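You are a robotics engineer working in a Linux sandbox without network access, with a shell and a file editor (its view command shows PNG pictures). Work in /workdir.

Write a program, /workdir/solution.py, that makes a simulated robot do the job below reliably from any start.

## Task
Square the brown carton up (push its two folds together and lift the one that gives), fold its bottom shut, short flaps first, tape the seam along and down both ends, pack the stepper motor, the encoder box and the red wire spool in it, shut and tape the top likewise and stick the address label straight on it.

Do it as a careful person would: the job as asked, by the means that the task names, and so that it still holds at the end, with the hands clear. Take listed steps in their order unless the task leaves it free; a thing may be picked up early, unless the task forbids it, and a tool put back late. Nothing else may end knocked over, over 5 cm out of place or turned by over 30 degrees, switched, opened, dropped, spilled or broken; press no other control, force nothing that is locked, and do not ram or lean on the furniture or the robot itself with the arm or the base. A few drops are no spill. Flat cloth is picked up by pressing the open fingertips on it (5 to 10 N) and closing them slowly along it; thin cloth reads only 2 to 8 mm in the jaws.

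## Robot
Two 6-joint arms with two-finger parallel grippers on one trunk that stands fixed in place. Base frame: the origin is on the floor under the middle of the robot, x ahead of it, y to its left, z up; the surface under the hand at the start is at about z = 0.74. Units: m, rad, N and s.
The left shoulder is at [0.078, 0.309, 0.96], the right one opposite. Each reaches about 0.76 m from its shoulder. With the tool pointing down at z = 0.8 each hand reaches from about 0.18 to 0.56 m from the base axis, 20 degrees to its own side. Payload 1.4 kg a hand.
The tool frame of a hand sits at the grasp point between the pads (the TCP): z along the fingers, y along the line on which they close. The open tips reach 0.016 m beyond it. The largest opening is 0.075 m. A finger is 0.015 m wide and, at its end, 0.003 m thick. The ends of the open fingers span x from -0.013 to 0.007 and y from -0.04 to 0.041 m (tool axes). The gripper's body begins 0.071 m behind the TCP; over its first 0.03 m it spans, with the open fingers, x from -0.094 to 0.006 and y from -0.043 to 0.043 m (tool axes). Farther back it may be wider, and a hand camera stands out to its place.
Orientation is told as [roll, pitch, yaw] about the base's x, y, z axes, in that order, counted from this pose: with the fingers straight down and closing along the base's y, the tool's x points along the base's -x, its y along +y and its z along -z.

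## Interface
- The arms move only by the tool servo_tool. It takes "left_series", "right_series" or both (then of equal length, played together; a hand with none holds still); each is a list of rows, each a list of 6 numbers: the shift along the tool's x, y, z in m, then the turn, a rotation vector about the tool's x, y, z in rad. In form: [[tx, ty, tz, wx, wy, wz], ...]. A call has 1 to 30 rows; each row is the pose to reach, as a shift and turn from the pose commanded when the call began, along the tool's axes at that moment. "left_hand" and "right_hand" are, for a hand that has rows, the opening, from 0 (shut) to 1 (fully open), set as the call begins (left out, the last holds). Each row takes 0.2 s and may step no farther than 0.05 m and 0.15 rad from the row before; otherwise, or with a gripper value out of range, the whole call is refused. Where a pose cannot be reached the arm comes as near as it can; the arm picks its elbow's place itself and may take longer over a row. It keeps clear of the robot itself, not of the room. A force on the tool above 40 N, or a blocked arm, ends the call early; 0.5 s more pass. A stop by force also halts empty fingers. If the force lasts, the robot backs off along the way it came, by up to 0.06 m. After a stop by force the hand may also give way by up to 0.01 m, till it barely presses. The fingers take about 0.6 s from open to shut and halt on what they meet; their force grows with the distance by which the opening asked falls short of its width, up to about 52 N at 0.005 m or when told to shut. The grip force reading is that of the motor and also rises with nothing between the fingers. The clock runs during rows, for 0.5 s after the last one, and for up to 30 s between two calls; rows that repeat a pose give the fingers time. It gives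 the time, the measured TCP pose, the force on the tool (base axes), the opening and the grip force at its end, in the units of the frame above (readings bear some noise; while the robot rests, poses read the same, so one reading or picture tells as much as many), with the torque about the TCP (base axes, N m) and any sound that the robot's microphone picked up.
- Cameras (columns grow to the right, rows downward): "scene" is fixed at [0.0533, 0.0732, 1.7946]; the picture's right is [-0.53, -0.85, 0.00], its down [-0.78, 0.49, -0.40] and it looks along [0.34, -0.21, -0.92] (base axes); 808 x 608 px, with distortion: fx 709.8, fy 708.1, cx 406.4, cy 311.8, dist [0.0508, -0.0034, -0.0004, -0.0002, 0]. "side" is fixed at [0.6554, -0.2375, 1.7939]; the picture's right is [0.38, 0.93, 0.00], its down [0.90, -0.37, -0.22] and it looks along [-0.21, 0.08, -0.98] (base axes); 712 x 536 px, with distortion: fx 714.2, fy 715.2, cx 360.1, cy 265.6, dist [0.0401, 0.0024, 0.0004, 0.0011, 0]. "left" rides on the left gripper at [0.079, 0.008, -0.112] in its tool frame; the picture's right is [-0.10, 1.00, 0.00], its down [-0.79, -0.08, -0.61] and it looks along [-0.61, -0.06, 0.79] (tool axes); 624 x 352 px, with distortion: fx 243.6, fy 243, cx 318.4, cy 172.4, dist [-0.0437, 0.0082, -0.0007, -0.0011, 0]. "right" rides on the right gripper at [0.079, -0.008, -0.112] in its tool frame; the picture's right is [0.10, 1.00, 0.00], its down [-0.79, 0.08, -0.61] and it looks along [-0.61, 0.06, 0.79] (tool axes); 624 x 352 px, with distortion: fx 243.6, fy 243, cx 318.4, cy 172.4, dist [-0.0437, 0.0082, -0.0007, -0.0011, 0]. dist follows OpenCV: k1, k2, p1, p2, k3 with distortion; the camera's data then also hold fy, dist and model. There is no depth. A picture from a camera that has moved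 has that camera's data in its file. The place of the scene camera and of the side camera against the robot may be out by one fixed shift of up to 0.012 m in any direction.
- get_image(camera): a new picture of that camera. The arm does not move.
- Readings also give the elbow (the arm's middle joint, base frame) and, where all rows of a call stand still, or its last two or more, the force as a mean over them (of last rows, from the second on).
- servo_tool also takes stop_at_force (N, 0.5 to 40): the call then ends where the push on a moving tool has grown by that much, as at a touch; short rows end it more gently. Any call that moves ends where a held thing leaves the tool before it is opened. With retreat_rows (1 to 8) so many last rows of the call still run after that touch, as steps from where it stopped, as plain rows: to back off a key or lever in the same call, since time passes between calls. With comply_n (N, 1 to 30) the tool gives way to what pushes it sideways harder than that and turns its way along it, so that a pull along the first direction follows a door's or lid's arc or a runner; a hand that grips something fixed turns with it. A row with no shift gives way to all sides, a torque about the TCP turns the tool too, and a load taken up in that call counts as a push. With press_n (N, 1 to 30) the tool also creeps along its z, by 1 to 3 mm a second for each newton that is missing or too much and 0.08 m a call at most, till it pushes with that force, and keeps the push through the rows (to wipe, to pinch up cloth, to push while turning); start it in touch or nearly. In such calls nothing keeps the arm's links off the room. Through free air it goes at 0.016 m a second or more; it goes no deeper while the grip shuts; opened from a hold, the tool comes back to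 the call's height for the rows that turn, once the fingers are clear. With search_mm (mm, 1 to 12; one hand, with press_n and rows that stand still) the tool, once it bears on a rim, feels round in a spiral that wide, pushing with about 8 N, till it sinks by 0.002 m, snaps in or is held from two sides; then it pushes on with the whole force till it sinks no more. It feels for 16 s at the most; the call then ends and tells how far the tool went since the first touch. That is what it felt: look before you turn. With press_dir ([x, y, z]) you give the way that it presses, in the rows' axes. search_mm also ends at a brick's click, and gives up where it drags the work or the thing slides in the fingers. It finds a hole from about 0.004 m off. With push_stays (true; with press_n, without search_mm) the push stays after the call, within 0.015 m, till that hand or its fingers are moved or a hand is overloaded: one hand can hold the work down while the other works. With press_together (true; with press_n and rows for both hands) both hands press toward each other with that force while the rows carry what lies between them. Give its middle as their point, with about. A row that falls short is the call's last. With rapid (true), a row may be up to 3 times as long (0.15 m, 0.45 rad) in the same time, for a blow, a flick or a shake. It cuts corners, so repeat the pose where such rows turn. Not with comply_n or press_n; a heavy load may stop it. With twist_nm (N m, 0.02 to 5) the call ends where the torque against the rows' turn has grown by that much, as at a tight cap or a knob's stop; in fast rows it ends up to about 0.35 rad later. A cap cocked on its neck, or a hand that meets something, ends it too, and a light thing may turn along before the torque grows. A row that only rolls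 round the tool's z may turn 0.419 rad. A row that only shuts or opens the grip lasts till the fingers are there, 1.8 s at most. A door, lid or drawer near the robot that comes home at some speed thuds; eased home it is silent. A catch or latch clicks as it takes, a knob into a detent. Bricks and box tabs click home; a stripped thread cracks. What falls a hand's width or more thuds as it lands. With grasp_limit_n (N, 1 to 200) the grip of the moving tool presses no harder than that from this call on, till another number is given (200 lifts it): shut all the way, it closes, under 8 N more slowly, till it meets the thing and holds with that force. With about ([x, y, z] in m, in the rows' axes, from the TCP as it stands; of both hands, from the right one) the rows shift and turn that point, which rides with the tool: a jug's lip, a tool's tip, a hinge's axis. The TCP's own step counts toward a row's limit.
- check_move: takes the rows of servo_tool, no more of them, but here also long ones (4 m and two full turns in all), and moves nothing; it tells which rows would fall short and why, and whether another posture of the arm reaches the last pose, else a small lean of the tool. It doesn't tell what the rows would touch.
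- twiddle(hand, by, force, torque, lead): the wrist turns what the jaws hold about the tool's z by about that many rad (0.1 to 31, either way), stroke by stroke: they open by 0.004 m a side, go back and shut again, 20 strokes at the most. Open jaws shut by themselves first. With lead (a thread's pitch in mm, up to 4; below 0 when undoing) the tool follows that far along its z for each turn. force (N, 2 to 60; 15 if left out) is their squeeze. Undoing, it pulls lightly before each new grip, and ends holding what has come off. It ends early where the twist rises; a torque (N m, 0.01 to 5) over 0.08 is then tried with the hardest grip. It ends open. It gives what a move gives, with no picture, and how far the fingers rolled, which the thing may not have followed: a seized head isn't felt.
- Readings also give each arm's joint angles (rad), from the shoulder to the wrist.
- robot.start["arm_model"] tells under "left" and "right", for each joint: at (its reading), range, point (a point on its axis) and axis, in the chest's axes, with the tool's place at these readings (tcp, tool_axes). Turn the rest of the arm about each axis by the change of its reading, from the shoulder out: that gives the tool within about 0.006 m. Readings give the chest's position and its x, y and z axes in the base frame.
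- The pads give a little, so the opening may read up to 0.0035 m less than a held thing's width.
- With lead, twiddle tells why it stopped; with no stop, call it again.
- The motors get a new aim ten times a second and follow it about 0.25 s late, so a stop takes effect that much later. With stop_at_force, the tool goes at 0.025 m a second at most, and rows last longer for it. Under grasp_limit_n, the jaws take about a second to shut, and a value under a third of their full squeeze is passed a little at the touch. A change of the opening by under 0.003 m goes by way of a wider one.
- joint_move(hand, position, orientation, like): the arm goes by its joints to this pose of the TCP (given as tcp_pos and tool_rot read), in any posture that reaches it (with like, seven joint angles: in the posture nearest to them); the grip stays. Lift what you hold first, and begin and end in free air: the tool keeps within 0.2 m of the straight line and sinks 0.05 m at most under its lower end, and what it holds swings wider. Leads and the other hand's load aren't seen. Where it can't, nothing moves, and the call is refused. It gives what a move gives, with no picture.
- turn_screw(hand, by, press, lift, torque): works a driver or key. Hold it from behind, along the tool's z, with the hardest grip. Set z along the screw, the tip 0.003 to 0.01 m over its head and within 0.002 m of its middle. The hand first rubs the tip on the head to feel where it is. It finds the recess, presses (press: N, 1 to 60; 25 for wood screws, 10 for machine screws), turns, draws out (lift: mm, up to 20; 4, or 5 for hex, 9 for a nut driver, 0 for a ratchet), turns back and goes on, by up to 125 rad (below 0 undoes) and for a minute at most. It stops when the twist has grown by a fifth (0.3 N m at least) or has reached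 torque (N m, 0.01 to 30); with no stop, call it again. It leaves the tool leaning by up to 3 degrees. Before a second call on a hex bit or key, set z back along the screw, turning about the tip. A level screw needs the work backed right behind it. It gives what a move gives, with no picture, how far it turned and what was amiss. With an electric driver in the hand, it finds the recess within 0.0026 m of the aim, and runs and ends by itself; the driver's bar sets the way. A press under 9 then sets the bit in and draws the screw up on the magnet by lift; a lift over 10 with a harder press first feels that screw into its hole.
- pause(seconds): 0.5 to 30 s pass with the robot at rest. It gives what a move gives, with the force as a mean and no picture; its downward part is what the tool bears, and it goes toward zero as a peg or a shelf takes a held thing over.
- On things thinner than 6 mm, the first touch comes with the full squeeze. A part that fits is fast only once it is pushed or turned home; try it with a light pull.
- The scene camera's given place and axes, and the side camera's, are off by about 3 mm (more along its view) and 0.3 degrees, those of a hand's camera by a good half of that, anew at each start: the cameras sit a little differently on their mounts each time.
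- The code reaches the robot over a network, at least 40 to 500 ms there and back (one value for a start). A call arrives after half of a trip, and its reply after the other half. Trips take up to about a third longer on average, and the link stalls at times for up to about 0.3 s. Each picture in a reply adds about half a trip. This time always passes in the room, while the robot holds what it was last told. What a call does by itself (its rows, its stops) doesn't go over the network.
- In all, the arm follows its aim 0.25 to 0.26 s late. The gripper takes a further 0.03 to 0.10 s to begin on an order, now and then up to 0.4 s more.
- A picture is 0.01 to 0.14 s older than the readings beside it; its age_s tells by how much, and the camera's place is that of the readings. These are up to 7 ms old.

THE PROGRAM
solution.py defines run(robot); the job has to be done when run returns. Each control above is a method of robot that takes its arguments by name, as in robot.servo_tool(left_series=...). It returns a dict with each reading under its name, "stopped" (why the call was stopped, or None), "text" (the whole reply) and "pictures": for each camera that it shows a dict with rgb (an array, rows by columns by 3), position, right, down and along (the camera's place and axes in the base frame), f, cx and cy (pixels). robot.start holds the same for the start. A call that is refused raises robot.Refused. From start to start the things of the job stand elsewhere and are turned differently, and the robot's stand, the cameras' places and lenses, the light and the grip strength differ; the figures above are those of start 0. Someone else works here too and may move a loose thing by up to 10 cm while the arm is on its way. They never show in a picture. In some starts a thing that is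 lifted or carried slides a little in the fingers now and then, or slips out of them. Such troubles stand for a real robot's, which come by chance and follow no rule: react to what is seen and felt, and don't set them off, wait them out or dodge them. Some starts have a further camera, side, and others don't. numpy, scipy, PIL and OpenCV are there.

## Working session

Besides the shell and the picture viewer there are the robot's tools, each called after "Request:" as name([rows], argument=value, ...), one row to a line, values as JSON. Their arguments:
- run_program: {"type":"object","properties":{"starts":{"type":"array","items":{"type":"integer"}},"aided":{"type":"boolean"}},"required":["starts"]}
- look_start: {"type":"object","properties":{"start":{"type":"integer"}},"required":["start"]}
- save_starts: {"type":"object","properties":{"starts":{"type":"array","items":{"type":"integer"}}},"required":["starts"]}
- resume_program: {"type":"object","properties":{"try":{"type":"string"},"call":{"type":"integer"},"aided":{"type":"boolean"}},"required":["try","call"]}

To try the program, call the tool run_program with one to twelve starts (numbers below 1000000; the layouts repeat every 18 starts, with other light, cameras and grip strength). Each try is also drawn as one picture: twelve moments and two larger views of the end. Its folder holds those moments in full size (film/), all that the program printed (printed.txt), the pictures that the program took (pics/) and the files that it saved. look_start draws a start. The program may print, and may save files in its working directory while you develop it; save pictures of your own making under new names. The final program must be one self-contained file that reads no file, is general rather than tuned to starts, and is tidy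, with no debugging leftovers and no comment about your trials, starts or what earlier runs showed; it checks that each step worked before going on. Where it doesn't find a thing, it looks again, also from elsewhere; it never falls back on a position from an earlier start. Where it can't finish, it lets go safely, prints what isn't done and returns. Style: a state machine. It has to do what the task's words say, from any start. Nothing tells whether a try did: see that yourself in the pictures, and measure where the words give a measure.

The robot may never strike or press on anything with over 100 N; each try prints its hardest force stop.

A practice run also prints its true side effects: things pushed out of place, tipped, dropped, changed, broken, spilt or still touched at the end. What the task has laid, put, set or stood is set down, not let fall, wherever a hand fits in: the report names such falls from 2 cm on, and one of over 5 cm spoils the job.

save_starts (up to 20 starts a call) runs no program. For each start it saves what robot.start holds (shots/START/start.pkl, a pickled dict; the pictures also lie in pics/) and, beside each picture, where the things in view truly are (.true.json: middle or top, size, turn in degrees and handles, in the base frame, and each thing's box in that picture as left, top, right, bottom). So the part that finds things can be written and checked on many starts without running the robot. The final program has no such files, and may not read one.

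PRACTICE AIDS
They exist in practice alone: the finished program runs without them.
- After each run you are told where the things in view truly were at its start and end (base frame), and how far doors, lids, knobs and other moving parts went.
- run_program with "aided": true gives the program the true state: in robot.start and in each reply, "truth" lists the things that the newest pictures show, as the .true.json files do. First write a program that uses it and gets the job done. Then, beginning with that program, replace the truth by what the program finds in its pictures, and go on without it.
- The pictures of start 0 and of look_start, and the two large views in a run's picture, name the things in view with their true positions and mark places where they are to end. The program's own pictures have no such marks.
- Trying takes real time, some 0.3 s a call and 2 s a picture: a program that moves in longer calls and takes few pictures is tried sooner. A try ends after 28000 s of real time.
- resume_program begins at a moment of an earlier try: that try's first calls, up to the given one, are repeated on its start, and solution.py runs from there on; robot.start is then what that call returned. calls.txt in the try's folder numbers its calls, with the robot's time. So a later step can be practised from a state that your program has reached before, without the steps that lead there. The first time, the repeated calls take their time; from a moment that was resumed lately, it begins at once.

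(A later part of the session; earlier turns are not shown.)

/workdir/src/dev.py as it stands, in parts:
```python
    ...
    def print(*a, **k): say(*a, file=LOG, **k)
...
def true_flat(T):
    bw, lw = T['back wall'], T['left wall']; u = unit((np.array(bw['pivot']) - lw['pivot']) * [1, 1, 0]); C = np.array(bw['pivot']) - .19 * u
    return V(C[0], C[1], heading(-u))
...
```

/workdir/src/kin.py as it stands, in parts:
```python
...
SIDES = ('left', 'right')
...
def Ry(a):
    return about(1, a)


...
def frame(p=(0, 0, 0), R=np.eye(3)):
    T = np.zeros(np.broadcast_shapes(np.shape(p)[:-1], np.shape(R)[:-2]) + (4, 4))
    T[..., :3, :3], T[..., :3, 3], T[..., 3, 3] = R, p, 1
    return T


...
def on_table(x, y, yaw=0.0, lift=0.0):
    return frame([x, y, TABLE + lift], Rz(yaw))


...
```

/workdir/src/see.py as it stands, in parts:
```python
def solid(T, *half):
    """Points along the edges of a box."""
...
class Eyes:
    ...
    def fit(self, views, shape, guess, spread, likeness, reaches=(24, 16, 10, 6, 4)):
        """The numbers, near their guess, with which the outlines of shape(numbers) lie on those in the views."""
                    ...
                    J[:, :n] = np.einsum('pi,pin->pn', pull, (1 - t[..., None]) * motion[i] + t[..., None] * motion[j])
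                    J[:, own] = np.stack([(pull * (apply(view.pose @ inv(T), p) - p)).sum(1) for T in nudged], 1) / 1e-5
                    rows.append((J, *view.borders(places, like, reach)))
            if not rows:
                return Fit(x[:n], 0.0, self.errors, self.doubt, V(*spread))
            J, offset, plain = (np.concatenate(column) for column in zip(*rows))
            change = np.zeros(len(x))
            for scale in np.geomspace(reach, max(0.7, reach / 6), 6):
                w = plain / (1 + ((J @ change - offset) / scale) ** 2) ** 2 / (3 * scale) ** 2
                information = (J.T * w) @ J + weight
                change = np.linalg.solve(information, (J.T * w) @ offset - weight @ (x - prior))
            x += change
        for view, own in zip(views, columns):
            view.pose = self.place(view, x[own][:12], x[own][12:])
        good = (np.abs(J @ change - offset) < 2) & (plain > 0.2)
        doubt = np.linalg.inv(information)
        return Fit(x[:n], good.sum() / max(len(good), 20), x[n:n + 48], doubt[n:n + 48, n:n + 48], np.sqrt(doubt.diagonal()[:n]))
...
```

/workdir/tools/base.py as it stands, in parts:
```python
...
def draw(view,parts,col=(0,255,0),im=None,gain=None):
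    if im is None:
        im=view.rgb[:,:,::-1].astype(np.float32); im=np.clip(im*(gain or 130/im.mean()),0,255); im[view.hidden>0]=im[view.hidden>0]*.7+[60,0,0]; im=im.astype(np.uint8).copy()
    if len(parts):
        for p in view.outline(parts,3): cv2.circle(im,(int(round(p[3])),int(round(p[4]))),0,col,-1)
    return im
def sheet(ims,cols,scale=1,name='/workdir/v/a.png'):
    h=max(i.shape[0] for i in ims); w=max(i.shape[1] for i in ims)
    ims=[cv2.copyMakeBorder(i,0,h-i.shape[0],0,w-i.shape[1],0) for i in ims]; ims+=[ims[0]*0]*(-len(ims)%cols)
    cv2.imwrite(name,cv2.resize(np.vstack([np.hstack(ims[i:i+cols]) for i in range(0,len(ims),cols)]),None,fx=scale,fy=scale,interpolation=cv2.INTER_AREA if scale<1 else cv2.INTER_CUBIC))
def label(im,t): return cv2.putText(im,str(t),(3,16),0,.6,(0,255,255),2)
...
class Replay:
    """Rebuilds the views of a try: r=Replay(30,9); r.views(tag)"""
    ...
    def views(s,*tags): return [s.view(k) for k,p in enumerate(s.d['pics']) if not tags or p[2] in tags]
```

```bash
cd /workdir; for f in e3 e4 e7 e17 e19 e25 e26 e27; do echo "#### $f"; cat exp/$f.py; done
```

```text
#### e3
def main(b):
    print(os.getcwd(), os.path.exists('/workdir/mk.sh'))
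    RL = tilt(rad(-90), rad(55), rad(-90)); RR = tilt(rad(90), rad(5), rad(90))
    L = tip([0.45, 0.012, 0.74], RL); Rr = tip([0.45, -0.395, 0.74], RR)
    b.go(left=[sh(L,0,0,0.1), sh(L,0,0,0.02),sh(L,0,0,-0.004)], right=[sh(Rr,0,0,0.12), sh(Rr,0,0,0.02),sh(Rr,0,0,-0.004)], grips={'left':0,'right':0}); b.show('above')
    for y in (0.02,0.04,0.06,0.08,0.10,0.12):
        r=b.go(left=sh(L,0,-y*0.35,-0.004), right=sh(Rr,0,y,0.0+0.1*y),dp=0.01); b.show('y%.3f'%y); print(cs(r))
        if tr(r)['right wall']['now']>10: break
    b.pic('scene')
#### e4
FROM=(4,8)
def main(b):
    RL = tilt(rad(-90), rad(55), rad(-90)); RR = tilt(rad(90), rad(25), rad(90))
    L = tip([0.45, 0.012, 0.74], RL)
    def arc(a,lead=0.0,r=0.16):
        return tip([0.455,-0.215-r*math.cos(rad(a))+lead,0.743+r*math.sin(rad(a))-0.025*math.sin(rad(min(a,90)))],tilt(rad(90),rad(25),rad(90)))
    r=b.go(left=sh(L,0,-0.02,-0.002),right=[arc(15,0.07),arc(30,0.03),arc(45,0.01),arc(60,0.005)],dp=0.015); b.show('60');print(cs(r))
    for a in (75,90,100,110):
        r=b.go(left=sh(L,0,-0.005,-0.002),right=arc(a),dp=0.015); b.show('%d'%a);print(cs(r))
    b.pic('scene')
    r=b.go(right=[arc(90),arc(70),arc(50),arc(30),sh(arc(30),0,-0.04,0.05)],dp=0.03); print(cs(r))
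    for k in (1,3,10): r=b.robot.pause(seconds=k); print(cs(r))
    b.pic('scene')
#### e7
FROM=(5,16)
def main(b):
    RL = tilt(rad(-90), rad(55), rad(-90))
    L = tip([0.45, 0.012, 0.74], RL)
    G=0.03
    def hand(p,t):
        return tip(p,tilt(rad(90),rad(t),rad(90)))
    def arc(a,dy,dz,t):
        return hand([0.45,-0.211-0.16*math.cos(rad(a))+dy,0.743+0.16*math.sin(rad(a))+dz],t)
    b.go(right=[arc(43,-0.04,0.03,45),arc(43,-0.03,0.0,55)],grips={'right':G/0.075})
    r=b.go(right=[arc(43,0.012,0,55),arc(60,0.015,-0.005,50),arc(80,0.015,-0.012,45),arc(100,0.015,-0.02,35)],dp=0.015); b.show('100',['right']); print(cs(r))
    b.pic('scene')
    r=b.go(left=[sh(L,-0.03,0.02,0.02),sh(L,-0.1,0.1,0.2)]); print(cs(r))
    for amax in (130,150,168):
        for a in np.arange(110,amax+1,20 if amax<160 else 19.3):
            r=b.go(right=arc(a,0.012,-0.025,20 if a<125 else 5),dp=0.015); print(a,b.last['right_force'],cs(r))
        if amax==150: b.pic('scene')
        r=b.go(right=[arc(a,0.01,-0.02,20) for a in np.arange(amax-10,95,-10)],dp=0.015); print('back',b.last['right_force'],cs(r))
    r=b.go(right=[arc(90,0.005,-0.01,35),arc(70,-0.005,0,35),arc(60,-0.03,0.05,35)],dp=0.015); print('released',cs(r))
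    r=b.robot.pause(seconds=3); print(cs(r))
    b.pic('scene')
#### e17
FROM=(11,65)
def main(b):
    S = stand(b, 0.911)
    def at(s, psi, g, f=0, **k):
        T, c = claw(S, s, psi, g, yawoff=-8, **k); T = b.arm[s].loaded(T, V(0, 0, -f), c); check(b, s, [T], 'claw')
        return T
    R = lambda psi, g, f=0, **k: at('right', psi, g, f, **{'y': 0.03, **k})
    L = lambda f=0, **k: at('left', 0, 0, f, y=-0.035, **k)
    def tip(x, y, z, f=0, psi=0, t=45):
        T = tip_at(apply(S, [x, y, z]), S[:3, :3] @ tilted(math.pi + rad(8), rad(t), -rad(psi)))
        T = b.arm['left'].loaded(T, V(0, 0, -f)); check(b, 'left', [T], 'tip'); return T
    b.swing({'right': [shifted(b.aim['right'], 0, -0.04, 0), R(15, .075, dz=.03, dx=.05)], 'left': [shifted(b.aim['left'], 0, 0.04, 0), L(dz=.03, dx=.05)]}, grips={'right': .075, 'left': 0})
    b.move({'right': [R(15, .075, dz=.02), R(15, .075), R(15, .075, 12)], 'left': [L(dz=.02), L(), L(12)]}, 0.08, rest=1); show(b, 'pinned')
    for psi, g, y in ((45, .075, .03), (70, .065, .025), (85, .05, .02), (90, .04, .02)):
        b.move({'right': R(psi, g, 12, y=y)}, 0.1, grips={'right': g}, rest=1); show(b, 'claw %d' % psi, ['right'])
    b.look('scene')
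    b.move({'left': [L(), L(dz=.07, dx=.01), tip(.06, .02, .07), tip(.02, .025, .05)]}, 0.15); show(b, 'left over', ['left'])
    b.move({'left': [tip(.02, .025, .028), tip(.02, .025, .028, 5)]}, 0.1, rest=1); show(b, 'left on', ['left'])
    b.move({'right': R(90, .065, 0, y=.02, dz=.004)}, 0.1, grips={'right': .065}, rest=1); show(b, 'open', ['right'])
    b.move({'right': R(90, .065, 0, y=.02, dz=.004, dx=.08)}, 0.1); show(b, 'out', ['right']); b.look('scene')
    b.move({'left': [tip(.02, .025, .006, 5), tip(.02, .025, .006, 13)]}, 0.1, rest=1); show(b, 'flat', ['left'])
    S = stand(b, 0.911)
    PR = stroke(b.arm['right'], S, 1, -0.045, (0, 20, 40, 60, 80, 90), [1.57, 0, 1.57, 1.57], [body(b.arm['left'], b.pose('left'), 0)])
    b.swing({'right': [shifted(b.aim['right'], 0, 0, 0.1), shifted(PR[0], 0, -0.03, 0.05), PR[0]]}, grips={'right': 0}); b.look('scene')
    b.move({'right': PR[1:4]}, 0.08, rest=1); show(b, 'far40', ['right'])
    b.move({'right': PR[4:] + [b.arm['right'].loaded(PR[-1], V(0, 0, -10))]}, 0.08, rest=1); show(b, 'far flat'); b.look('scene')
    b.move({'left': [tip(.02, .025, .006), tip(.03, .03, .09)]}, 0.15, rest=1); show(b, 'left up', [])
    b.move({'right': PR[::-1][:4] + [shifted(PR[3], 0, -0.03, 0.05)]}, 0.15, rest=1); show(b, 'free', [])
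    b.look('scene'); S = stand(b, 0.911)
    b.move({'left': tip(.04, 0, .08)}, grips={'left': .075}, rest=1)
    for f in (0, 6, 10, 14):
        b.move({'left': tip(.04, 0, .03 if f == 0 else .015, f)}, 0.1, rest=1); show(b, 'both', ['left'])
    b.look('scene')
#### e19
FROM=(18,78)
def main(b):
    S = stand(b, 0.911)
    def tip(x, y, z, f=0, psi=0, t=48):
        T = tip_at(apply(S, [x, y, z]), S[:3, :3] @ tilted(math.pi + rad(15), rad(t), -rad(psi)))
        T = b.arm['left'].loaded(T, V(0, 0, -f)); check(b, 'left', [T], 'tip'); return T
    an = (0, 20, 40, 60, 80, 90)
    PR = stroke(b.arm['right'], S, 1, -0.045, an, [1.57, 0, 1.57, 1.57], [body(b.arm['left'], b.pose('left'), 0)], orientations(range(-10, 31, 10), (55, 60), (-20, 0, 20)))
    LR = [b.arm['right'].loaded(T, (T[:3, 0] if a < 70 else -EZ) * f, (0, 0, -0.005)) for T, a, f in zip(PR[1:], an, (7, 7, 6, 6, 7, 10))]
    b.swing({'right': [shifted(b.aim['right'], 0, 0, 0.1), shifted(PR[1], 0, -0.04, 0.05), shifted(PR[1], 0, 0, 0.03), PR[1]]}, grips={'right': 0})
    for T, a in zip(LR, an):
        b.move({'right': T}, 0.1); show(b, 'far %d' % a, ['right'])
    b.look('scene'); S = stand(b, 0.911)
    b.move({'left': [tip(.02, .025, .006), tip(.03, .02, .03)]}, 0.15); show(b, 'left up', ['left'])
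    b.move({'left': tip(.03, 0, .03)}, 0.1, grips={'left': .075}, rest=2); show(b, 'left open', ['left'])
    b.move({'left': [tip(.03, 0, .012), tip(.03, 0, .008, 10)]}, 0.1, rest=1); b.move({'left': tip(.03, 0, .008, 13)}, 0.1, grips={'left': .04}, rest=2); show(b, 'both', ['left'])
    b.move({'right': [PR[-1], shifted(PR[-1], 0, -0.02, 0.04), shifted(PR[-1], -0.03, -0.15, 0.06)]}, 0.15, rest=1); show(b, 'free', ['left'])
    b.look('scene'); b.look('left')
    b.move({'left': [tip(.03, 0, .01), tip(.04, 0, .08)]}, 0.1, rest=1); show(b, 'released', ['left'])
    b.look('left')
    b.grip({'left': .075})
    for f, g in ((0, .075), (8, .075), (11, .055), (13, .04)):
        b.move({'left': tip(.03, 0, .035 if f == 0 else .012, f)}, 0.1, grips={'left': g}, rest=1); show(b, 'both', ['left'])
    b.look('scene')
#### e25
FROM=(22,113)
def main(b):
    S = stand(b, 0.911); H = gun_grasp(0)
    L = lambda *a: ltip(b, S, *a)
    off = V(0, -.007, 0); bias = V(0, 0, 0)
    def where(): return apply(inv(S) @ b.pose('right') @ inv(H), ROLLER) - off
    def go(tag, pts, free='y', speed=0.05, rest=0):
        P = [gun_aim(b, S, H, x + off[0] + bias[0], z + off[2] + bias[2], ph, fx, fz, y=off[1] + bias[1]) for x, z, ph, fx, fz in pts]
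        b.move({'right': P}, speed, rest=rest); gshow(b, S, H, tag)
        e = V(pts[-1][0], 0, pts[-1][1]) - where()
        for i, a in enumerate('xyz'):
            bias[i] = np.clip(bias[i] + 0.5 * e[i], -.025, .025) if a in free else 0
        return where()
    b.move({'left': L(.01, 0, .008, 15)}, 0.1)
    go('wall', [(-.12, -.055, 86, 0, 0), (-.12, -.055, 86, 5, 0)], rest=2)
    off[0] = where()[0] + .1255
    go('up', [(-.1255, -.035, 86, 5, 0)], 'yz'); p = go('up', [(-.1255, -.012, 86, 5, 0)], 'yz')
    for z in np.arange(-.004, .03, .005):
        p = go('edge', [(-.1255, z, 86, 4, 0)], 'yz' if z < 0 else 'y')
        if p[0] > -.11: break
    p = go('top', [(max(p[0], -.095), .0155, 84, 1, -3), (-.08, .0155, 82, 0, -6)], 'y')
    p = go('top', [(-.06, .0155, 80, 0, -10)], 'xy'); off[2] = p[2] - .0155
    b.move({'left': [L(.01, 0, .01), L(.03, 0, .03), L(.13, 0, .03), shifted(L(.13, 0, .03), -0.02, 0.2, 0.03)]}, 0.15); 
    b.swing({'left': tip_at(V(.42, .36, .93), tilted(rad(-50), rad(45)))})
    for x, ph in ((-.02, 75), (.02, 66), (.06, 55), (.09, 46)):
        go('along', [(x, .0155, ph, 0, -9)], 'xy')
    go('edge', [(.103, .0155, 42, 0, -5)], 'y')
    go('edge', [(.113, .0155, 40, 0, -3)], 'y')
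    for x, z in ((.119, .008), (.119, -.002), (.116, -.012), (.112, -.022), (.108, -.032), (.104, -.042), (.1, -.052)):
        go('down', [(x, z, 38, 0, -1)], 'yz' if z < 0 else 'y', 0.03)
    b.look('left')
    for ph in (50, 60, 70, 80):
        go('cut', [(.1, -.052, ph, 0, 0)], 'yz', 0.08)
        if 'snap' in b.now['text']: break
    go('away', [(.17, -.04, ph, 0, 0), (.17, .08, 80, 0, 0), (-.1, .08, 80, 0, 0), (-.2, .06, 80, 0, 0)], '', 0.15)
    b.look('left'); b.look('scene')
#### e26
FROM=(20,94)
def gun_boxes(G): return [box(G@frame([.036,.009,0]),.05,.05,.029),box(G@frame([-.088,-.017,0]),.066,.011,.016),box(G@frame([.11,-.03,0]),.043,.032,.029)]
def main(b):
    T0 = true_box(b); S = stand(b, 0.911)
    T1 = frame([.45, -.19, T0[2, 3]], Rz(rad(121) - heading(S[:3, 0])) @ T0[:3, :3])
    b.move({'left': ltip(b, S, .2, 0, .08)}, 0.15)
    path = [between(T0, T1, t) for t in np.linspace(0, 1, 5)]
    G = {s: side_grasp(b, s, path) for s in SIDES}
    at = lambda s, T, d: T @ shifted(G[s][0], G[s][1] * d)
    b.swing({s: [shifted(at(s, T0, 0.04), 0, 0, 0.1), at(s, T0, 0.03)] for s in SIDES}, grips={s: .06 for s in SIDES}); show(b, 'pre')
    b.move({s: [at(s, T, -.015) for T in path] for s in SIDES}, 0.08); show(b, 'turned')
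    b.move({s: [at(s, T1, 0.04), shifted(at(s, T1, 0.05), 0, 0, .14)] for s in SIDES}, 0.1); show(b, 'released')
    S = stand(b, 0.911)
    G = frame([.494, -.511, .769], Rz(rad(10))); H = gun_grasp(20, -.06)
    T = G @ H; T = frame(T[:3, 3], Rz(rad(24)) @ T[:3, :3])
    b.swing({'right': [shifted(T, 0, 0, 0.16), shifted(T, 0, 0, 0.07)]}, grips={'right': .075})
    b.move({'right': T}, 0.08, rest=1); show(b, 'down', ['right'], False)
    b.grip({'right': .04}); b.grip({'right': .03}); b.grip({'right': 0}, 5); show(b, 'gripped', ['right'], False); tp(b, 'gun')
    b.move({'right': shifted(T, 0, 0, 0.1)}, 0.06)
    L = lambda *a: ltip(b, S, *a, off=0)
    b.swing({'right': [gun_aim(b, S, H, -.22, .0, 86), gun_aim(b, S, H, -.17, -.055, 86)]}, 0.15); gshow(b, S, H, 'ready')
    b.swing({'left': L(.01, 0, .08)}, grips={'left': .075})
    b.move({'left': [L(.01, 0, .035), L(.01, 0, .012, 8)]}, 0.1); b.move({'left': L(.01, 0, .008, 14)}, 0.1, grips={'left': .045}, rest=1); show(b, 'held', ['left'])
    S = stand(b, 0.911); b.look('scene'); b.look('left')
    off = V(0, -.007, 0); bias = V(0, 0, 0)
    def where(): return apply(inv(S) @ b.pose('right') @ inv(H), ROLLER) - off
    def go(tag, pts, free='y', speed=0.05, rest=0):
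        P = [gun_aim(b, S, H, x + off[0] + bias[0], z + off[2] + bias[2], ph, fx, fz, y=off[1] + bias[1]) for x, z, ph, fx, fz in pts]
        b.move({'right': P}, speed, rest=rest); gshow(b, S, H, tag)
        e = V(pts[-1][0], 0, pts[-1][1]) - where()
        for i, a in enumerate('xyz'):
            bias[i] = np.clip(bias[i] + 0.5 * e[i], -.025, .025) if a in free else 0
        return where()
    go('wall', [(-.12, -.055, 86, 0, 0), (-.12, -.055, 86, 5, 0)], rest=2)
    off[0] = where()[0] + .1255
    go('up', [(-.1255, -.035, 86, 5, 0)], 'yz'); p = go('up', [(-.1255, -.012, 86, 5, 0)], 'yz')
    for z in np.arange(-.004, .03, .005):
        p = go('edge', [(-.1255, z, 86, 4 if z < 0 else 3, 0)], 'yz' if z < 0 else 'y')
        if p[0] > -.11: break
    p = go('top', [(max(p[0], -.095), .0155, 84, 1, -3), (-.08, .0155, 82, 0, -6)], 'y')
    p = go('top', [(-.07, .0155, 80, 0, -10)], 'xy'); off[2] = p[2] - .0155
    WAY = [(-.06, .016, 80), (.02, .016, 66), (.1, .016, 44), (.1255, 0, 42), (.1255, -.05, 42), (.135, -.05, 70)]
    obs = sum([gun_boxes(gun_at(S, *w)) + [body(b.arm['right'], gun_at(S, *w) @ H, .022)] for w in WAY], []) + stand_boxes(S, [1.57] * 4)
    poses = with_tip_at(apply(S, [.06, -.058, .0045]), orientations(range(-150, -40, 10), range(30, 71, 10), range(-120, 121, 15)))
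    q, m = rate(b.arm['left'], poses, 0, obs); m = m - 0.02 * ((q - b.angles('left')) ** 2).sum(1); P = poses[m.argmax()]; print('hold', m.max(), describe(P))
    b.move({'left': [L(.01, 0, .01), L(.05, -.02, .03)]}, 0.15, grips={'left': .045})
    b.swing({'left': shifted(P, 0, 0, .02)}, grips={'left': 0})
    b.move({'left': [P, b.arm['left'].loaded(P, V(0, 0, -14))]}, 0.1); show(b, 'hold', ['left']); b.look('scene')
    for x, ph in ((-.02, 75), (.02, 66), (.06, 55), (.09, 46)):
        go('along', [(x, .0155, ph, 0, -9)], 'xy')
    go('edge', [(.103, .0155, 42, 0, -5)], 'y')
    go('edge', [(.115, .0155, 40, 0, -4)], 'y')
    for x, z, fx, fz in ((.122, .01, -1, -3), (.1255, 0, -2, -2), (.1255, -.015, -3, -1), (.1255, -.03, -3, -1), (.1255, -.045, -3, -1), (.1255, -.055, -3, -1)):
        go('down', [(x, z, 40, fx, fz)], 'yz' if z < 0 else 'y', 0.04)
    for ph in (52, 62, 72, 82):
        go('cut', [(.1255, -.052, ph, -3, 0)], 'yz', 0.08)
        if 'snap' in b.now['text']: break
    b.look('scene')
    go('away', [(.17, -.045, 50, 0, 0), (.17, .08, 60, 0, 0), (-.1, .08, 80, 0, 0), (-.2, .06, 80, 0, 0)], '', 0.15)
    b.move({'left': [P, shifted(P, 0, 0, .04)]}); b.swing({'left': L(.22, 0, .0)})
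    b.look('left'); b.look('scene')
#### e27
def main(b):
    T = b.robot.truth
    bw, lw = T['back wall'], T['left wall']; u = unit(np.array(bw['pivot']) - lw['pivot']); C = np.array(bw['pivot']) - .19 * u
    rng = np.random.default_rng(1)
    floor = [box(frame([0.5, -0.2, 0.7]), 1, 1, 0.14), box(frame([.85, -.2, .9]), .25, .5, .12), box(frame([-.02, 0, .86]), .15, .45, .06)]
    park = {'left': tip_at(V(.2, .5, .95), tilted(rad(50), rad(10))), 'right': tip_at(V(.2, -.55, .95), tilted(rad(-50), rad(10)))}
    b.swing(park)
    for side in SIDES:
        arm = b.arm[side]; pic = b.robot.start['pictures'][side]
        cam = inv(frame(b.robot.start[side + '_tcp_pos'], Rotation.from_euler('xyz', b.robot.start[side + '_tool_rot']).as_matrix() @ R_DOWN)) @ frame(pic['position'], np.array([pic['right'], pic['down'], pic['along']]).T)
        q = rng.uniform(arm.lo + .15, arm.hi - .15, (400000, 6)); q[:, 0] = rng.uniform(-1.3, .9, len(q)); P = arm.pose(q); K = P @ cam
        c = np.einsum('nji,nj->ni', K[:, :3, :3], C - K[:, :3, 3]); uv = c[:, :2] / c[:, 2:] * 243
        ok = (c[:, 2] > .2) & (np.linalg.norm(c, axis=1) < .42) & (abs(uv[:, 0]) < 130) & (uv[:, 1] > -110) & (uv[:, 1] < -50) & (K[:, 2, 3] > .93)
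        q, P = q[ok], P[ok]; q2, m = rate(arm, P, .075, floor, False); ok = (m > .5) & (abs(q2 - q).max(1) < .01); q, P = q[ok], P[ok]; print(side, len(q))
        b.swing({side: tip_at(V(.35, .1 if side == 'left' else -.25, 1.0), tilted(0, rad(20)))})
        used = [b.angles(side)]
        for n in range(12):
            far = cdist(q, np.array(used)).min(1) - .3 * np.abs(q - used[-1]).max(1)
            for i in np.argsort(-far)[:200]:
                way = used[-1] + np.linspace(0, 1, 20)[:, None] * (q[i] - used[-1])
                if (distances(balls(arm, arm.pose(way), way, .075), floor) - RADII).min() > 0: break
            b.swing({side: P[i]}, 0.24); used.append(q[i]); b.look(side)
        b.swing({side: [tip_at(V(.35, .1 if side == 'left' else -.25, 1.0), tilted(0, rad(20))), park[side]]})
    b.look('scene')
```

```bash
cd /workdir; cat > tools/t1.py <<'EOF'
exec(open('/workdir/tools/base.py').read())
def flat_parts(p):
    F=on_table(*p[:3])
    return [solid(F@frame([-.08,0,.0107]),.11,.1255,.0018), solid(F@frame([.08,0,.0018]),.11,.1255,.0018), solid(F@frame([.11,0,.008],Ry(.035)),.08,.1255,.0018), solid(F@frame([-.11,0,.0045],Ry(.035)),.08,.1255,.0018)]
ims=[]
for s in (9,6,7,11,16):
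    r=Replay(30,s); vs=r.views(); p=true_flat(r.truth)
    t=time.time()
    f=r.eyes.fit(vs,flat_parts,p+[.01,-.01,.03],[.03,.03,.1],like_card,(40,30,20,14,10,6,4,4))
    print(s,'%.1fs'%(time.time()-t),'err mm',((f.numbers-p)*[1e3,1e3,57.3]).round(1),'share %.2f'%f.share,'sd',(f.spread*[1e3,1e3,57.3]).round(1))
    for k in range(2): print('   ',np.degrees(f.errors[12*k:12*k+6]).round(1),(f.errors[12*k+6:12*k+9]*1e3).round(1),np.degrees(f.errors[12*k+9:12*k+12]).round(2),'sd',np.degrees(np.sqrt(f.doubt.diagonal()[12*k:12*k+6])).round(1))
    for k in (2,3): print('   ',(f.errors[12*k+6:12*k+9]*1e3).round(1),np.degrees(f.errors[12*k+9:12*k+12]).round(2))
    if s==9: sheet([label(draw(v,flat_parts(f.numbers)),v.tag) for v in vs if v.camera in SIDES],3,.8)
EOF
python3 tools/t1.py
```

```text
9 2.7s err mm [-13.6  -3.7  -0.3] share 0.70 sd [2.  2.7 0.3]
    [-0.6  0.4  0.3  3.3 -0.7 -1.1] [-0.9 -0.6 -0.4] [ 0.01 -0.04 -0.02] sd [0.2 0.4 0.6 0.7 0.3 0.5]
    [-0.7  0.3  0.3  2.9 -0.7 -0.6] [-0.5 -0.9  0.7] [ 0.05 -0.07 -0.05] sd [0.3 0.4 0.5 0.5 0.3 0.3]
    [0.6 6.3 2.2] [ 0.07 -0.01  0.1 ]
    [ 0.1 -8.4 -0.2] [0.29 0.   0.13]
6 2.2s err mm [-3.3  2.  -0.2] share 0.69 sd [2.4 2.9 0.3]
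    [ 0.6 -0.6 -0.5  0.1  3.  -0.5] [ 0.7 -0.2  0.1] [ 0.06  0.09 -0.01] sd [0.3 0.4 0.6 0.7 0.4 0.5]
    [ 0.4 -0.1 -0.3  1.3  1.3 -0.7] [-1.   0.3  0.2] [-0.02 -0.1  -0.06] sd [0.3 0.4 0.5 0.6 0.3 0.3]
    [-2.9 -0.   2.8] [ 0.19 -0.14  0.03]
    [-1.4 -3.4  0.1] [ 0.18 -0.05  0.18]
7 2.1s err mm [-3.   4.6  0.1] share 0.77 sd [2.4 2.7 0.3]
    [ 0.4  0.1 -0.   1.3  0.8 -0.4] [-0.7  0.3 -0.6] [-0.07 -0.06 -0.01] sd [0.2 0.4 0.6 0.7 0.3 0.4]
    [ 1.1  0.1 -0.   0.7 -0.1 -0.1] [-0.7 -0.1  0.1] [-0.   -0.   -0.01] sd [0.3 0.4 0.5 0.6 0.3 0.3]
    [ 3.4 -2.2 -3.4] [0.07 0.08 0.13]
    [ 2.6 -3.9 -0.6] [-0.07  0.08 -0.04]
11 2.3s err mm [-1.6  6.6  0.2] share 0.77 sd [2.3 2.4 0.3]
    [ 0.1  0.1  0.1  1.8 -0.1 -0.8] [ 1.   0.4 -0.5] [-0.03  0.04 -0.01] sd [0.3 0.4 0.6 0.8 0.3 0.4]
    [ 0.4 -0.1 -0.2  0.5 -1.7  2.2] [ 1.6 -1.3 -1. ] [0.17 0.1  0.07] sd [0.3 0.4 0.5 0.5 0.2 0.3]
    [ 1.1 -4.5 -1.5] [ 0.1  -0.02  0.24]
    [-1.9 -0.9 -0.4] [-0.02 -0.06  0.03]
16 2.2s err mm [-8.2 -0.5 -0.5] share 0.86 sd [2.5 3.  0.3]
    [-0.4 -0.1 -0.1  1.2  0.3  0. ] [-0.6  0.4 -1. ] [-0.01  0.07  0.05] sd [0.2 0.4 0.6 0.7 0.3 0.4]
    [-0.1  0.  -0.1  2.7  0.1 -1.2] [-0.4 -0.5 -0.2] [ 0.01 -0.01 -0.03] sd [0.3 0.4 0.5 0.6 0.3 0.3]
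    [-0.3  4.2 -1.7] [ 0.07 -0.02  0.15]
    [-2.9 -1.7  1.4] [ 0.04 -0.08  0.04]
```

View /workdir/v/a.png

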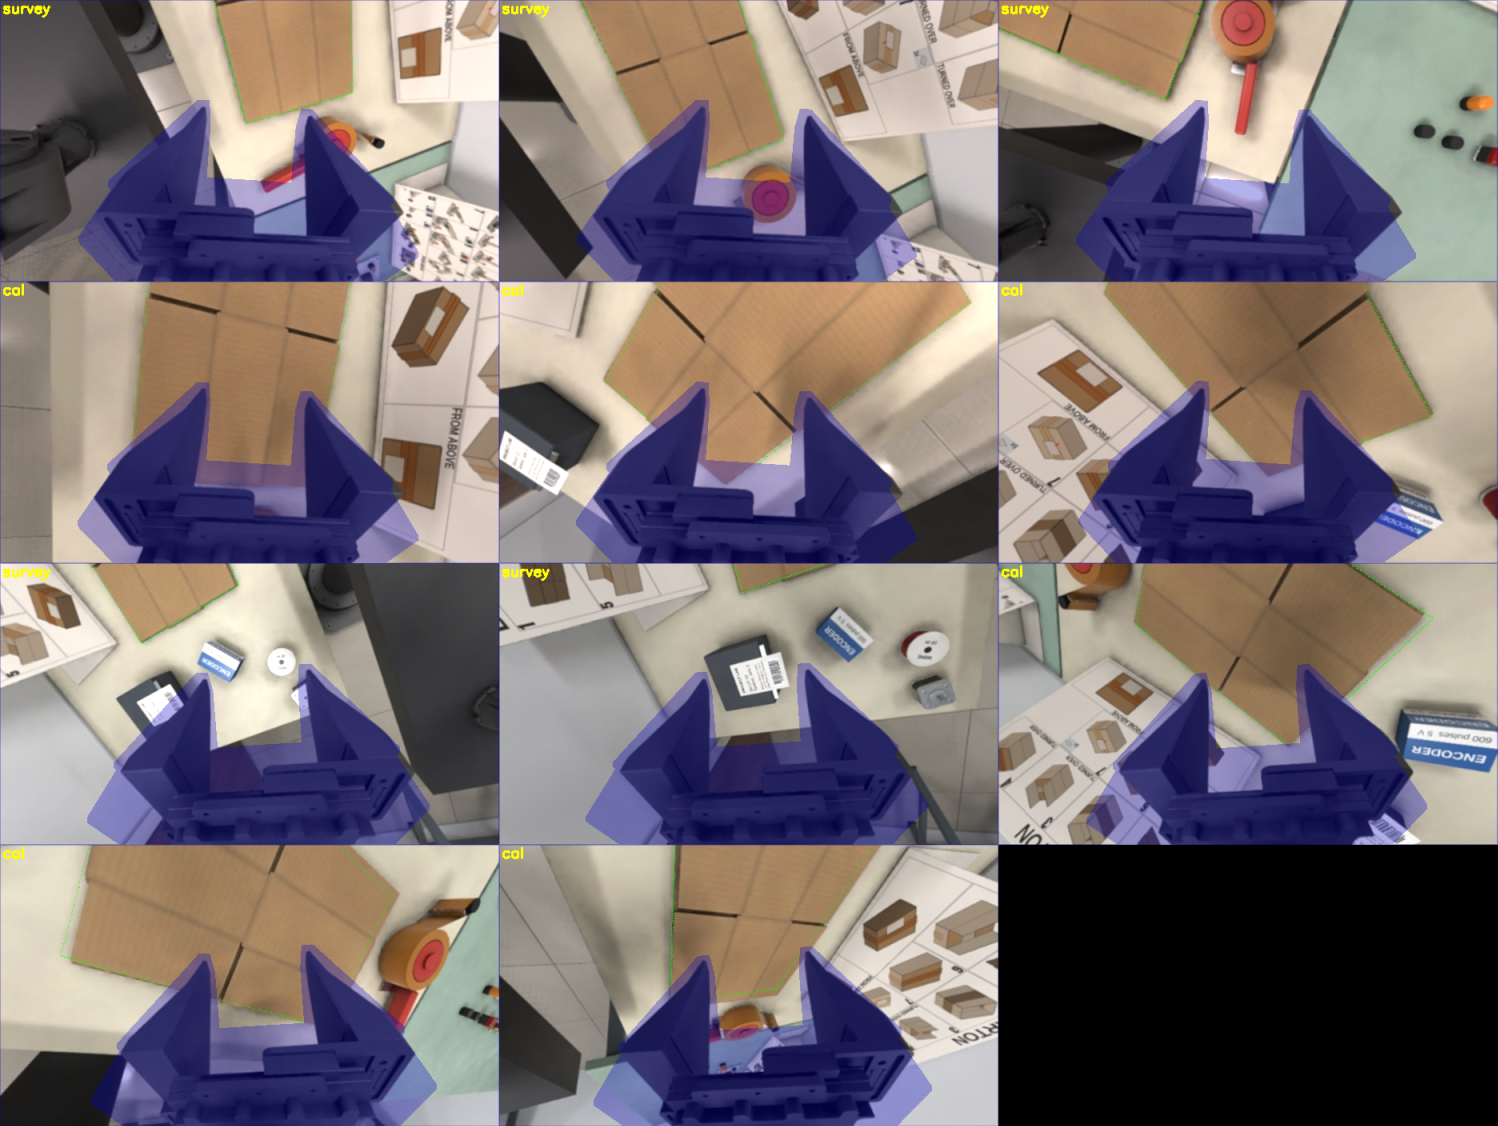

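```bash
cd /workdir; cat > tools/t2.py <<'EOF'
exec(open('/workdir/tools/base.py').read())
def flat_parts(p):
    F=on_table(*p[:3])
    return [solid(F@frame([-.08,0,.0107]),.11,.1255,.0018), solid(F@frame([.08,0,.0018]),.11,.1255,.0018), solid(F@frame([.11,0,.008],Ry(.035)),.08,.1255,.0018), solid(F@frame([-.11,0,.0045],Ry(.035)),.08,.1255,.0018)]
def rep(tag,f,p):
    print(tag,'err',((f.numbers-p)*[1e3,1e3,57.3]).round(1),'share %.2f'%f.share,'L',np.degrees(f.errors[:6]).round(1),'R',np.degrees(f.errors[12:18]).round(1))
for s in (9,6,7,11,16):
    r=Replay(30,s); vs=r.views(); p=true_flat(r.truth); e=r.eyes
    f=e.fit(vs,flat_parts,p,[.0001,.0001,.001],like_card,(40,40,30,30,20,20,14,10,6,4,4)); rep('%d fixed'%s,f,p)
    if s==9: sheet([label(draw(v,flat_parts(f.numbers)),v.tag) for v in vs],4,.6)
    f=e.fit(vs,flat_parts,p,[.03,.03,.1],like_card,(40,40,30,30,20,20,14,10,6,4,4)); rep('%d free '%s,f,p)
    f=e.fit([v for v in vs if v.camera in SIDES],flat_parts,p,[.03,.03,.1],like_card,(40,40,30,30,20,20,14,10,6,4,4)); rep('%d hands'%s,f,p)
    f=e.fit([v for v in vs if v.camera not in SIDES],flat_parts,p,[.03,.03,.1],like_card,(14,10,6,4,4)); rep('%d fixc '%s,f,p)
EOF
python3 tools/t2.py
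```

```text
9 fixed err [-0. -0. -0.] share 0.61 L [-0.1  0.2  0.2  2.5 -0.9 -1.2] R [ 0.9  0.4  0.2  0.2 -0.5  0.4]
9 free  err [-13.6  -4.6  -0.2] share 0.71 L [-0.4  0.5  0.5  3.2 -0.7 -1.4] R [-0.7  0.3  0.3  2.9 -0.6 -0.8]
9 hands err [-16.5  -5.2  -0.5] share 0.75 L [-0.6  0.7  0.7  3.  -0.4 -1.5] R [-0.8  0.5  0.5  3.  -0.9 -0.8]
9 fixc  err [ 4.7 -3.4  0.1] share 0.91 L [0.  0.  0.  1.5 0.  0. ] R [0.  0.  0.  1.5 0.  0. ]
6 fixed err [-0.  0. -0.] share 0.64 L [ 0.3 -0.4 -0.4 -0.2  3.2 -0.2] R [ 0.5  0.1 -0.2  0.5  1.6 -0.7]
6 free  err [-3.7  2.7 -0.2] share 0.67 L [ 0.6 -0.6 -0.5  0.1  3.1 -0.3] R [ 0.5 -0.1 -0.4  1.3  1.3 -0.7]
6 hands err [-5.6  0.2 -1.5] share 0.65 L [ 0.4 -0.5 -0.5 -0.1  3.3 -0.2] R [-0.1 -0.2 -0.2  1.6  1.  -0. ]
6 fixc  err [7.  0.7 0.1] share 0.83 L [0.  0.  0.  1.5 0.  0. ] R [0.  0.  0.  1.5 0.  0. ]
7 fixed err [-0.  0.  0.] share 0.74 L [ 0.5  0.1 -0.   0.7  1.  -0.2] R [ 0.9  0.3  0.   0.4  0.3 -0.2]
7 free  err [-2.9  4.2  0.1] share 0.76 L [ 0.5 -0.  -0.1  1.4  1.  -0.5] R [ 1.1  0.1 -0.   0.7 -0.  -0. ]
7 hands err [-4.4 -0.1 -1.1] share 0.74 L [ 0.2  0.1 -0.1  1.   1.   0. ] R [ 0.5  0.  -0.   1.  -0.1  0.5]
7 fixc  err [-1.3  7.1  0.4] share 0.74 L [0.  0.  0.  1.5 0.  0. ] R [0.  0.  0.  1.5 0.  0. ]
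11 fixed err [-0.  0. -0.] share 0.74 L [ 0.1  0.1  0.   1.1  0.2 -0.6] R [-0.1 -0.1 -0.   0.2 -1.2  2. ]
11 free  err [-1.2  6.7  0.2] share 0.78 L [ 0.1  0.   0.1  1.8 -0.2 -0.8] R [ 0.4 -0.1 -0.1  0.4 -1.7  2.2]
11 hands err [-2.3  5.8 -0. ] share 0.71 L [-0.   0.2  0.2  1.6 -0.  -0.8] R [ 0.2  0.  -0.1  0.3 -1.7  2.3]
11 fixc  err [-0.2  6.9  0.6] share 0.85 L [0.  0.  0.  1.5 0.  0. ] R [0.  0.  0.  1.5 0.  0. ]
16 fixed err [-0.  0. -0.] share 0.83 L [ 0.1  0.2 -0.2  0.5  0.1  0.2] R [-0.1  0.2 -0.2  2.   0.7 -1.7]
16 free  err [-8.3 -0.9 -0.5] share 0.86 L [-0.4 -0.1 -0.1  1.   0.3  0.1] R [-0.1  0.  -0.1  2.8  0.1 -1.2]
16 hands err [-9.8 -1.6 -1. ] share 0.86 L [-0.6 -0.1 -0.1  1.   0.1  0.4] R [-0.4 -0.  -0.1  2.9 -0.1 -0.8]
16 fixc  err [-4.  -2.4 -0.1] share 0.88 L [0.  0.  0.  1.5 0.  0. ] R [0.  0.  0.  1.5 0.  0. ]
```

View /workdir/v/a.png

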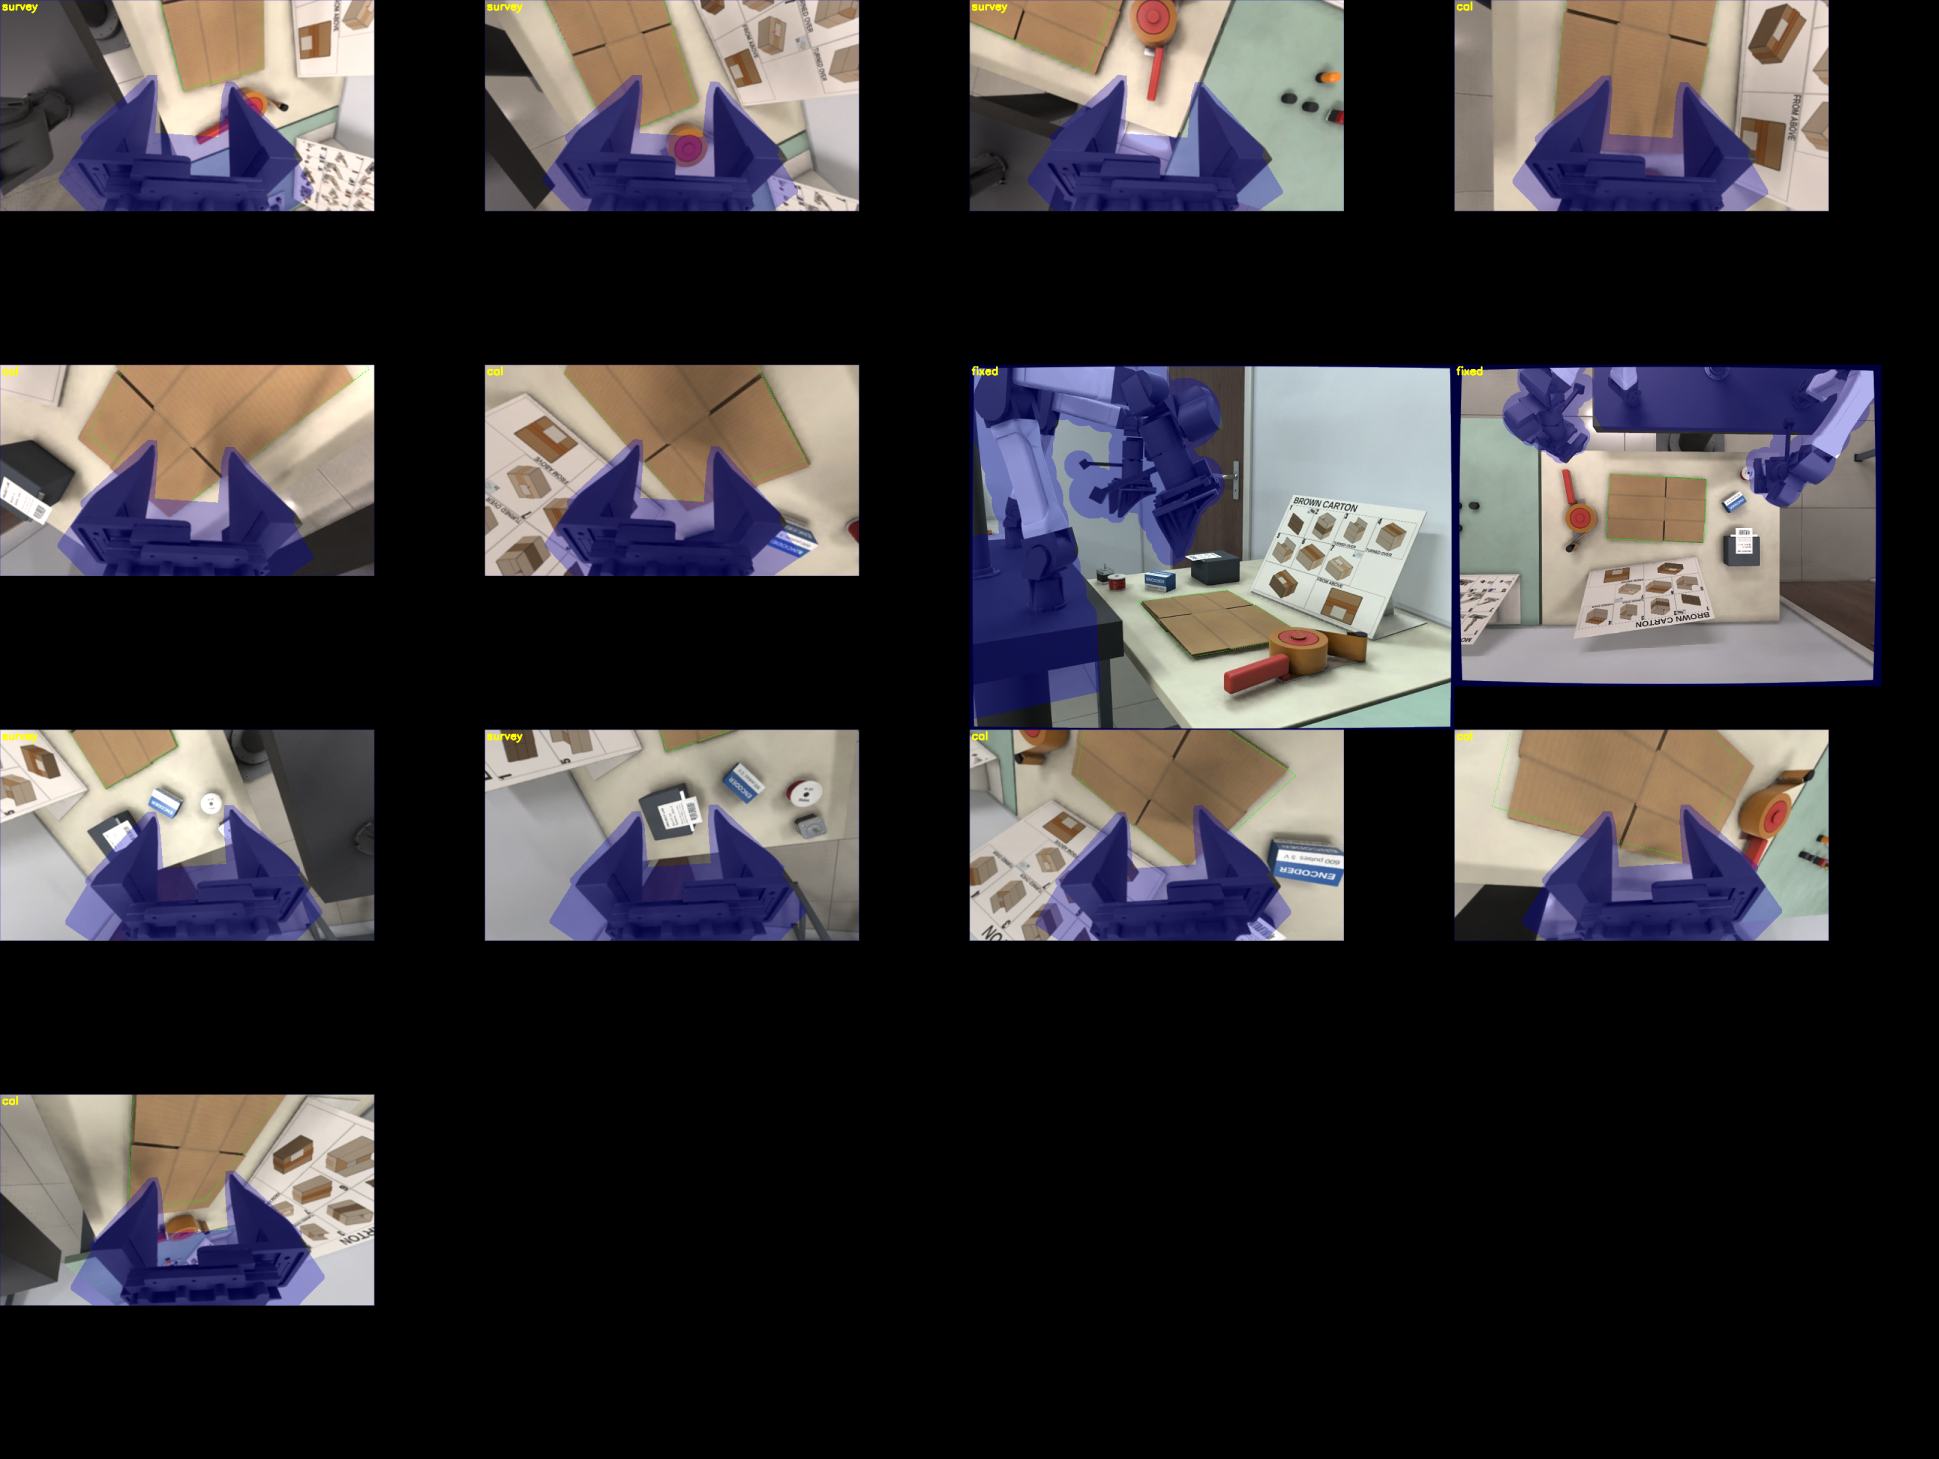

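```bash
cd /workdir; sed -i 's|/ (3 \* scale) \*\* 2|/ (2 + 0.2 * scale) ** 2|' src/see.py; sed -i 's/^    if s==9: sheet.*/    if s==9: sheet([label(draw(v,flat_parts(f.numbers)),v.tag) for v in vs if v.camera in SIDES],4,.6)/' tools/t2.py; python3 tools/t2.py
```

```text
9 fixed err [-0. -0.  0.] share 0.77 L [ 0.4  1.1  0.8  1.7 -1.  -1. ] R [-0.2  0.7  0.   1.2 -0.4 -0.3]
9 free  err [-14.6  -6.5  -0. ] share 0.84 L [-0.4  0.8  0.4  3.4 -0.2 -2.1] R [-0.7  0.6  0.5  2.7 -0.6 -1. ]
9 hands err [-16.7  -8.7  -0.2] share 0.83 L [-0.5  0.7  0.4  3.4 -0.1 -2. ] R [-0.9  0.6  0.6  2.7 -0.6 -1. ]
9 fixc  err [ 4.9 -3.3  0.1] share 0.90 L [0.  0.  0.  1.5 0.  0. ] R [0.  0.  0.  1.5 0.  0. ]
6 fixed err [ 0.  0. -0.] share 0.79 L [ 1.2 -0.4 -0.7 -0.6  3.9 -2.3] R [ 0.5  0.  -0.3  0.5  1.6 -0.8]
6 free  err [ 2.4  2.7 -0.5] share 0.77 L [ 1.2 -0.  -0.6 -0.9  3.2 -2.1] R [ 0.4  0.1 -0.4  0.4  1.3 -0.3]
6 hands err [-2.  -7.6 -1.4] share 0.79 L [ 0.7 -0.3 -0.7 -1.4  3.9 -1.3] R [-0.6  0.  -0.5  1.3  1.8 -0.7]
6 fixc  err [ 5.4 -1.5  0.3] share 0.89 L [0.  0.  0.  1.5 0.  0. ] R [0.  0.  0.  1.5 0.  0. ]
7 fixed err [-0.  0.  0.] share 0.76 L [ 0.5  0.2 -0.1  0.8  1.  -0.4] R [ 0.7  0.4 -0.4  0.4  0.6 -0.3]
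7 free  err [-2.9  8.3  0.2] share 0.78 L [ 0.5 -0.1 -0.2  1.9  0.7 -0.7] R [ 1.3  0.3 -0.4  0.6 -0.1 -0.1]
7 hands err [-5.8  3.  -1. ] share 0.79 L [ 0.1 -0.  -0.2  1.6  0.6  0.1] R [ 0.6  0.1 -0.2  1.  -0.1  0.4]
7 fixc  err [-1.1  7.8  0.4] share 0.73 L [0.  0.  0.  1.5 0.  0. ] R [0.  0.  0.  1.5 0.  0. ]
11 fixed err [ 0.  0. -0.] share 0.83 L [ 0.2  0.1 -0.   1.   0.1 -0.5] R [-0.1 -0.2  0.   0.2 -1.4  2.3]
11 free  err [2.6 5.2 0.1] share 0.82 L [ 0.4 -0.1 -0.1  1.6 -0.5 -0.3] R [ 0.2 -0.2 -0.1 -0.1 -1.8  2.6]
11 hands err [ 1.9  1.4 -0.7] share 0.75 L [ 0.2 -0.1 -0.1  1.2 -0.4  0.2] R [-0.4 -0.2 -0.2  0.3 -1.6  2.7]
11 fixc  err [-2.4  7.4  0.3] share 0.90 L [0.  0.  0.  1.5 0.  0. ] R [0.  0.  0.  1.5 0.  0. ]
16 fixed err [-0.  0. -0.] share 0.85 L [ 0.1  0.2 -0.2  0.5  0.1  0.3] R [ 0.1  0.2 -0.5  2.3  0.8 -1.7]
16 free  err [-9.9 -0.6 -0.6] share 0.88 L [-0.5 -0.2 -0.   1.3  0.2  0. ] R [-0.2 -0.1 -0.3  3.3 -0.2 -1. ]
16 hands err [-11.9  -2.2  -1.3] share 0.89 L [-0.8 -0.2 -0.1  1.3  0.2  0.4] R [-0.6 -0.2 -0.3  3.5 -0.4 -0.7]
16 fixc  err [-4.9 -3.1 -0.2] share 0.88 L [0.  0.  0.  1.5 0.  0. ] R [0.  0.  0.  1.5 0.  0. ]
```

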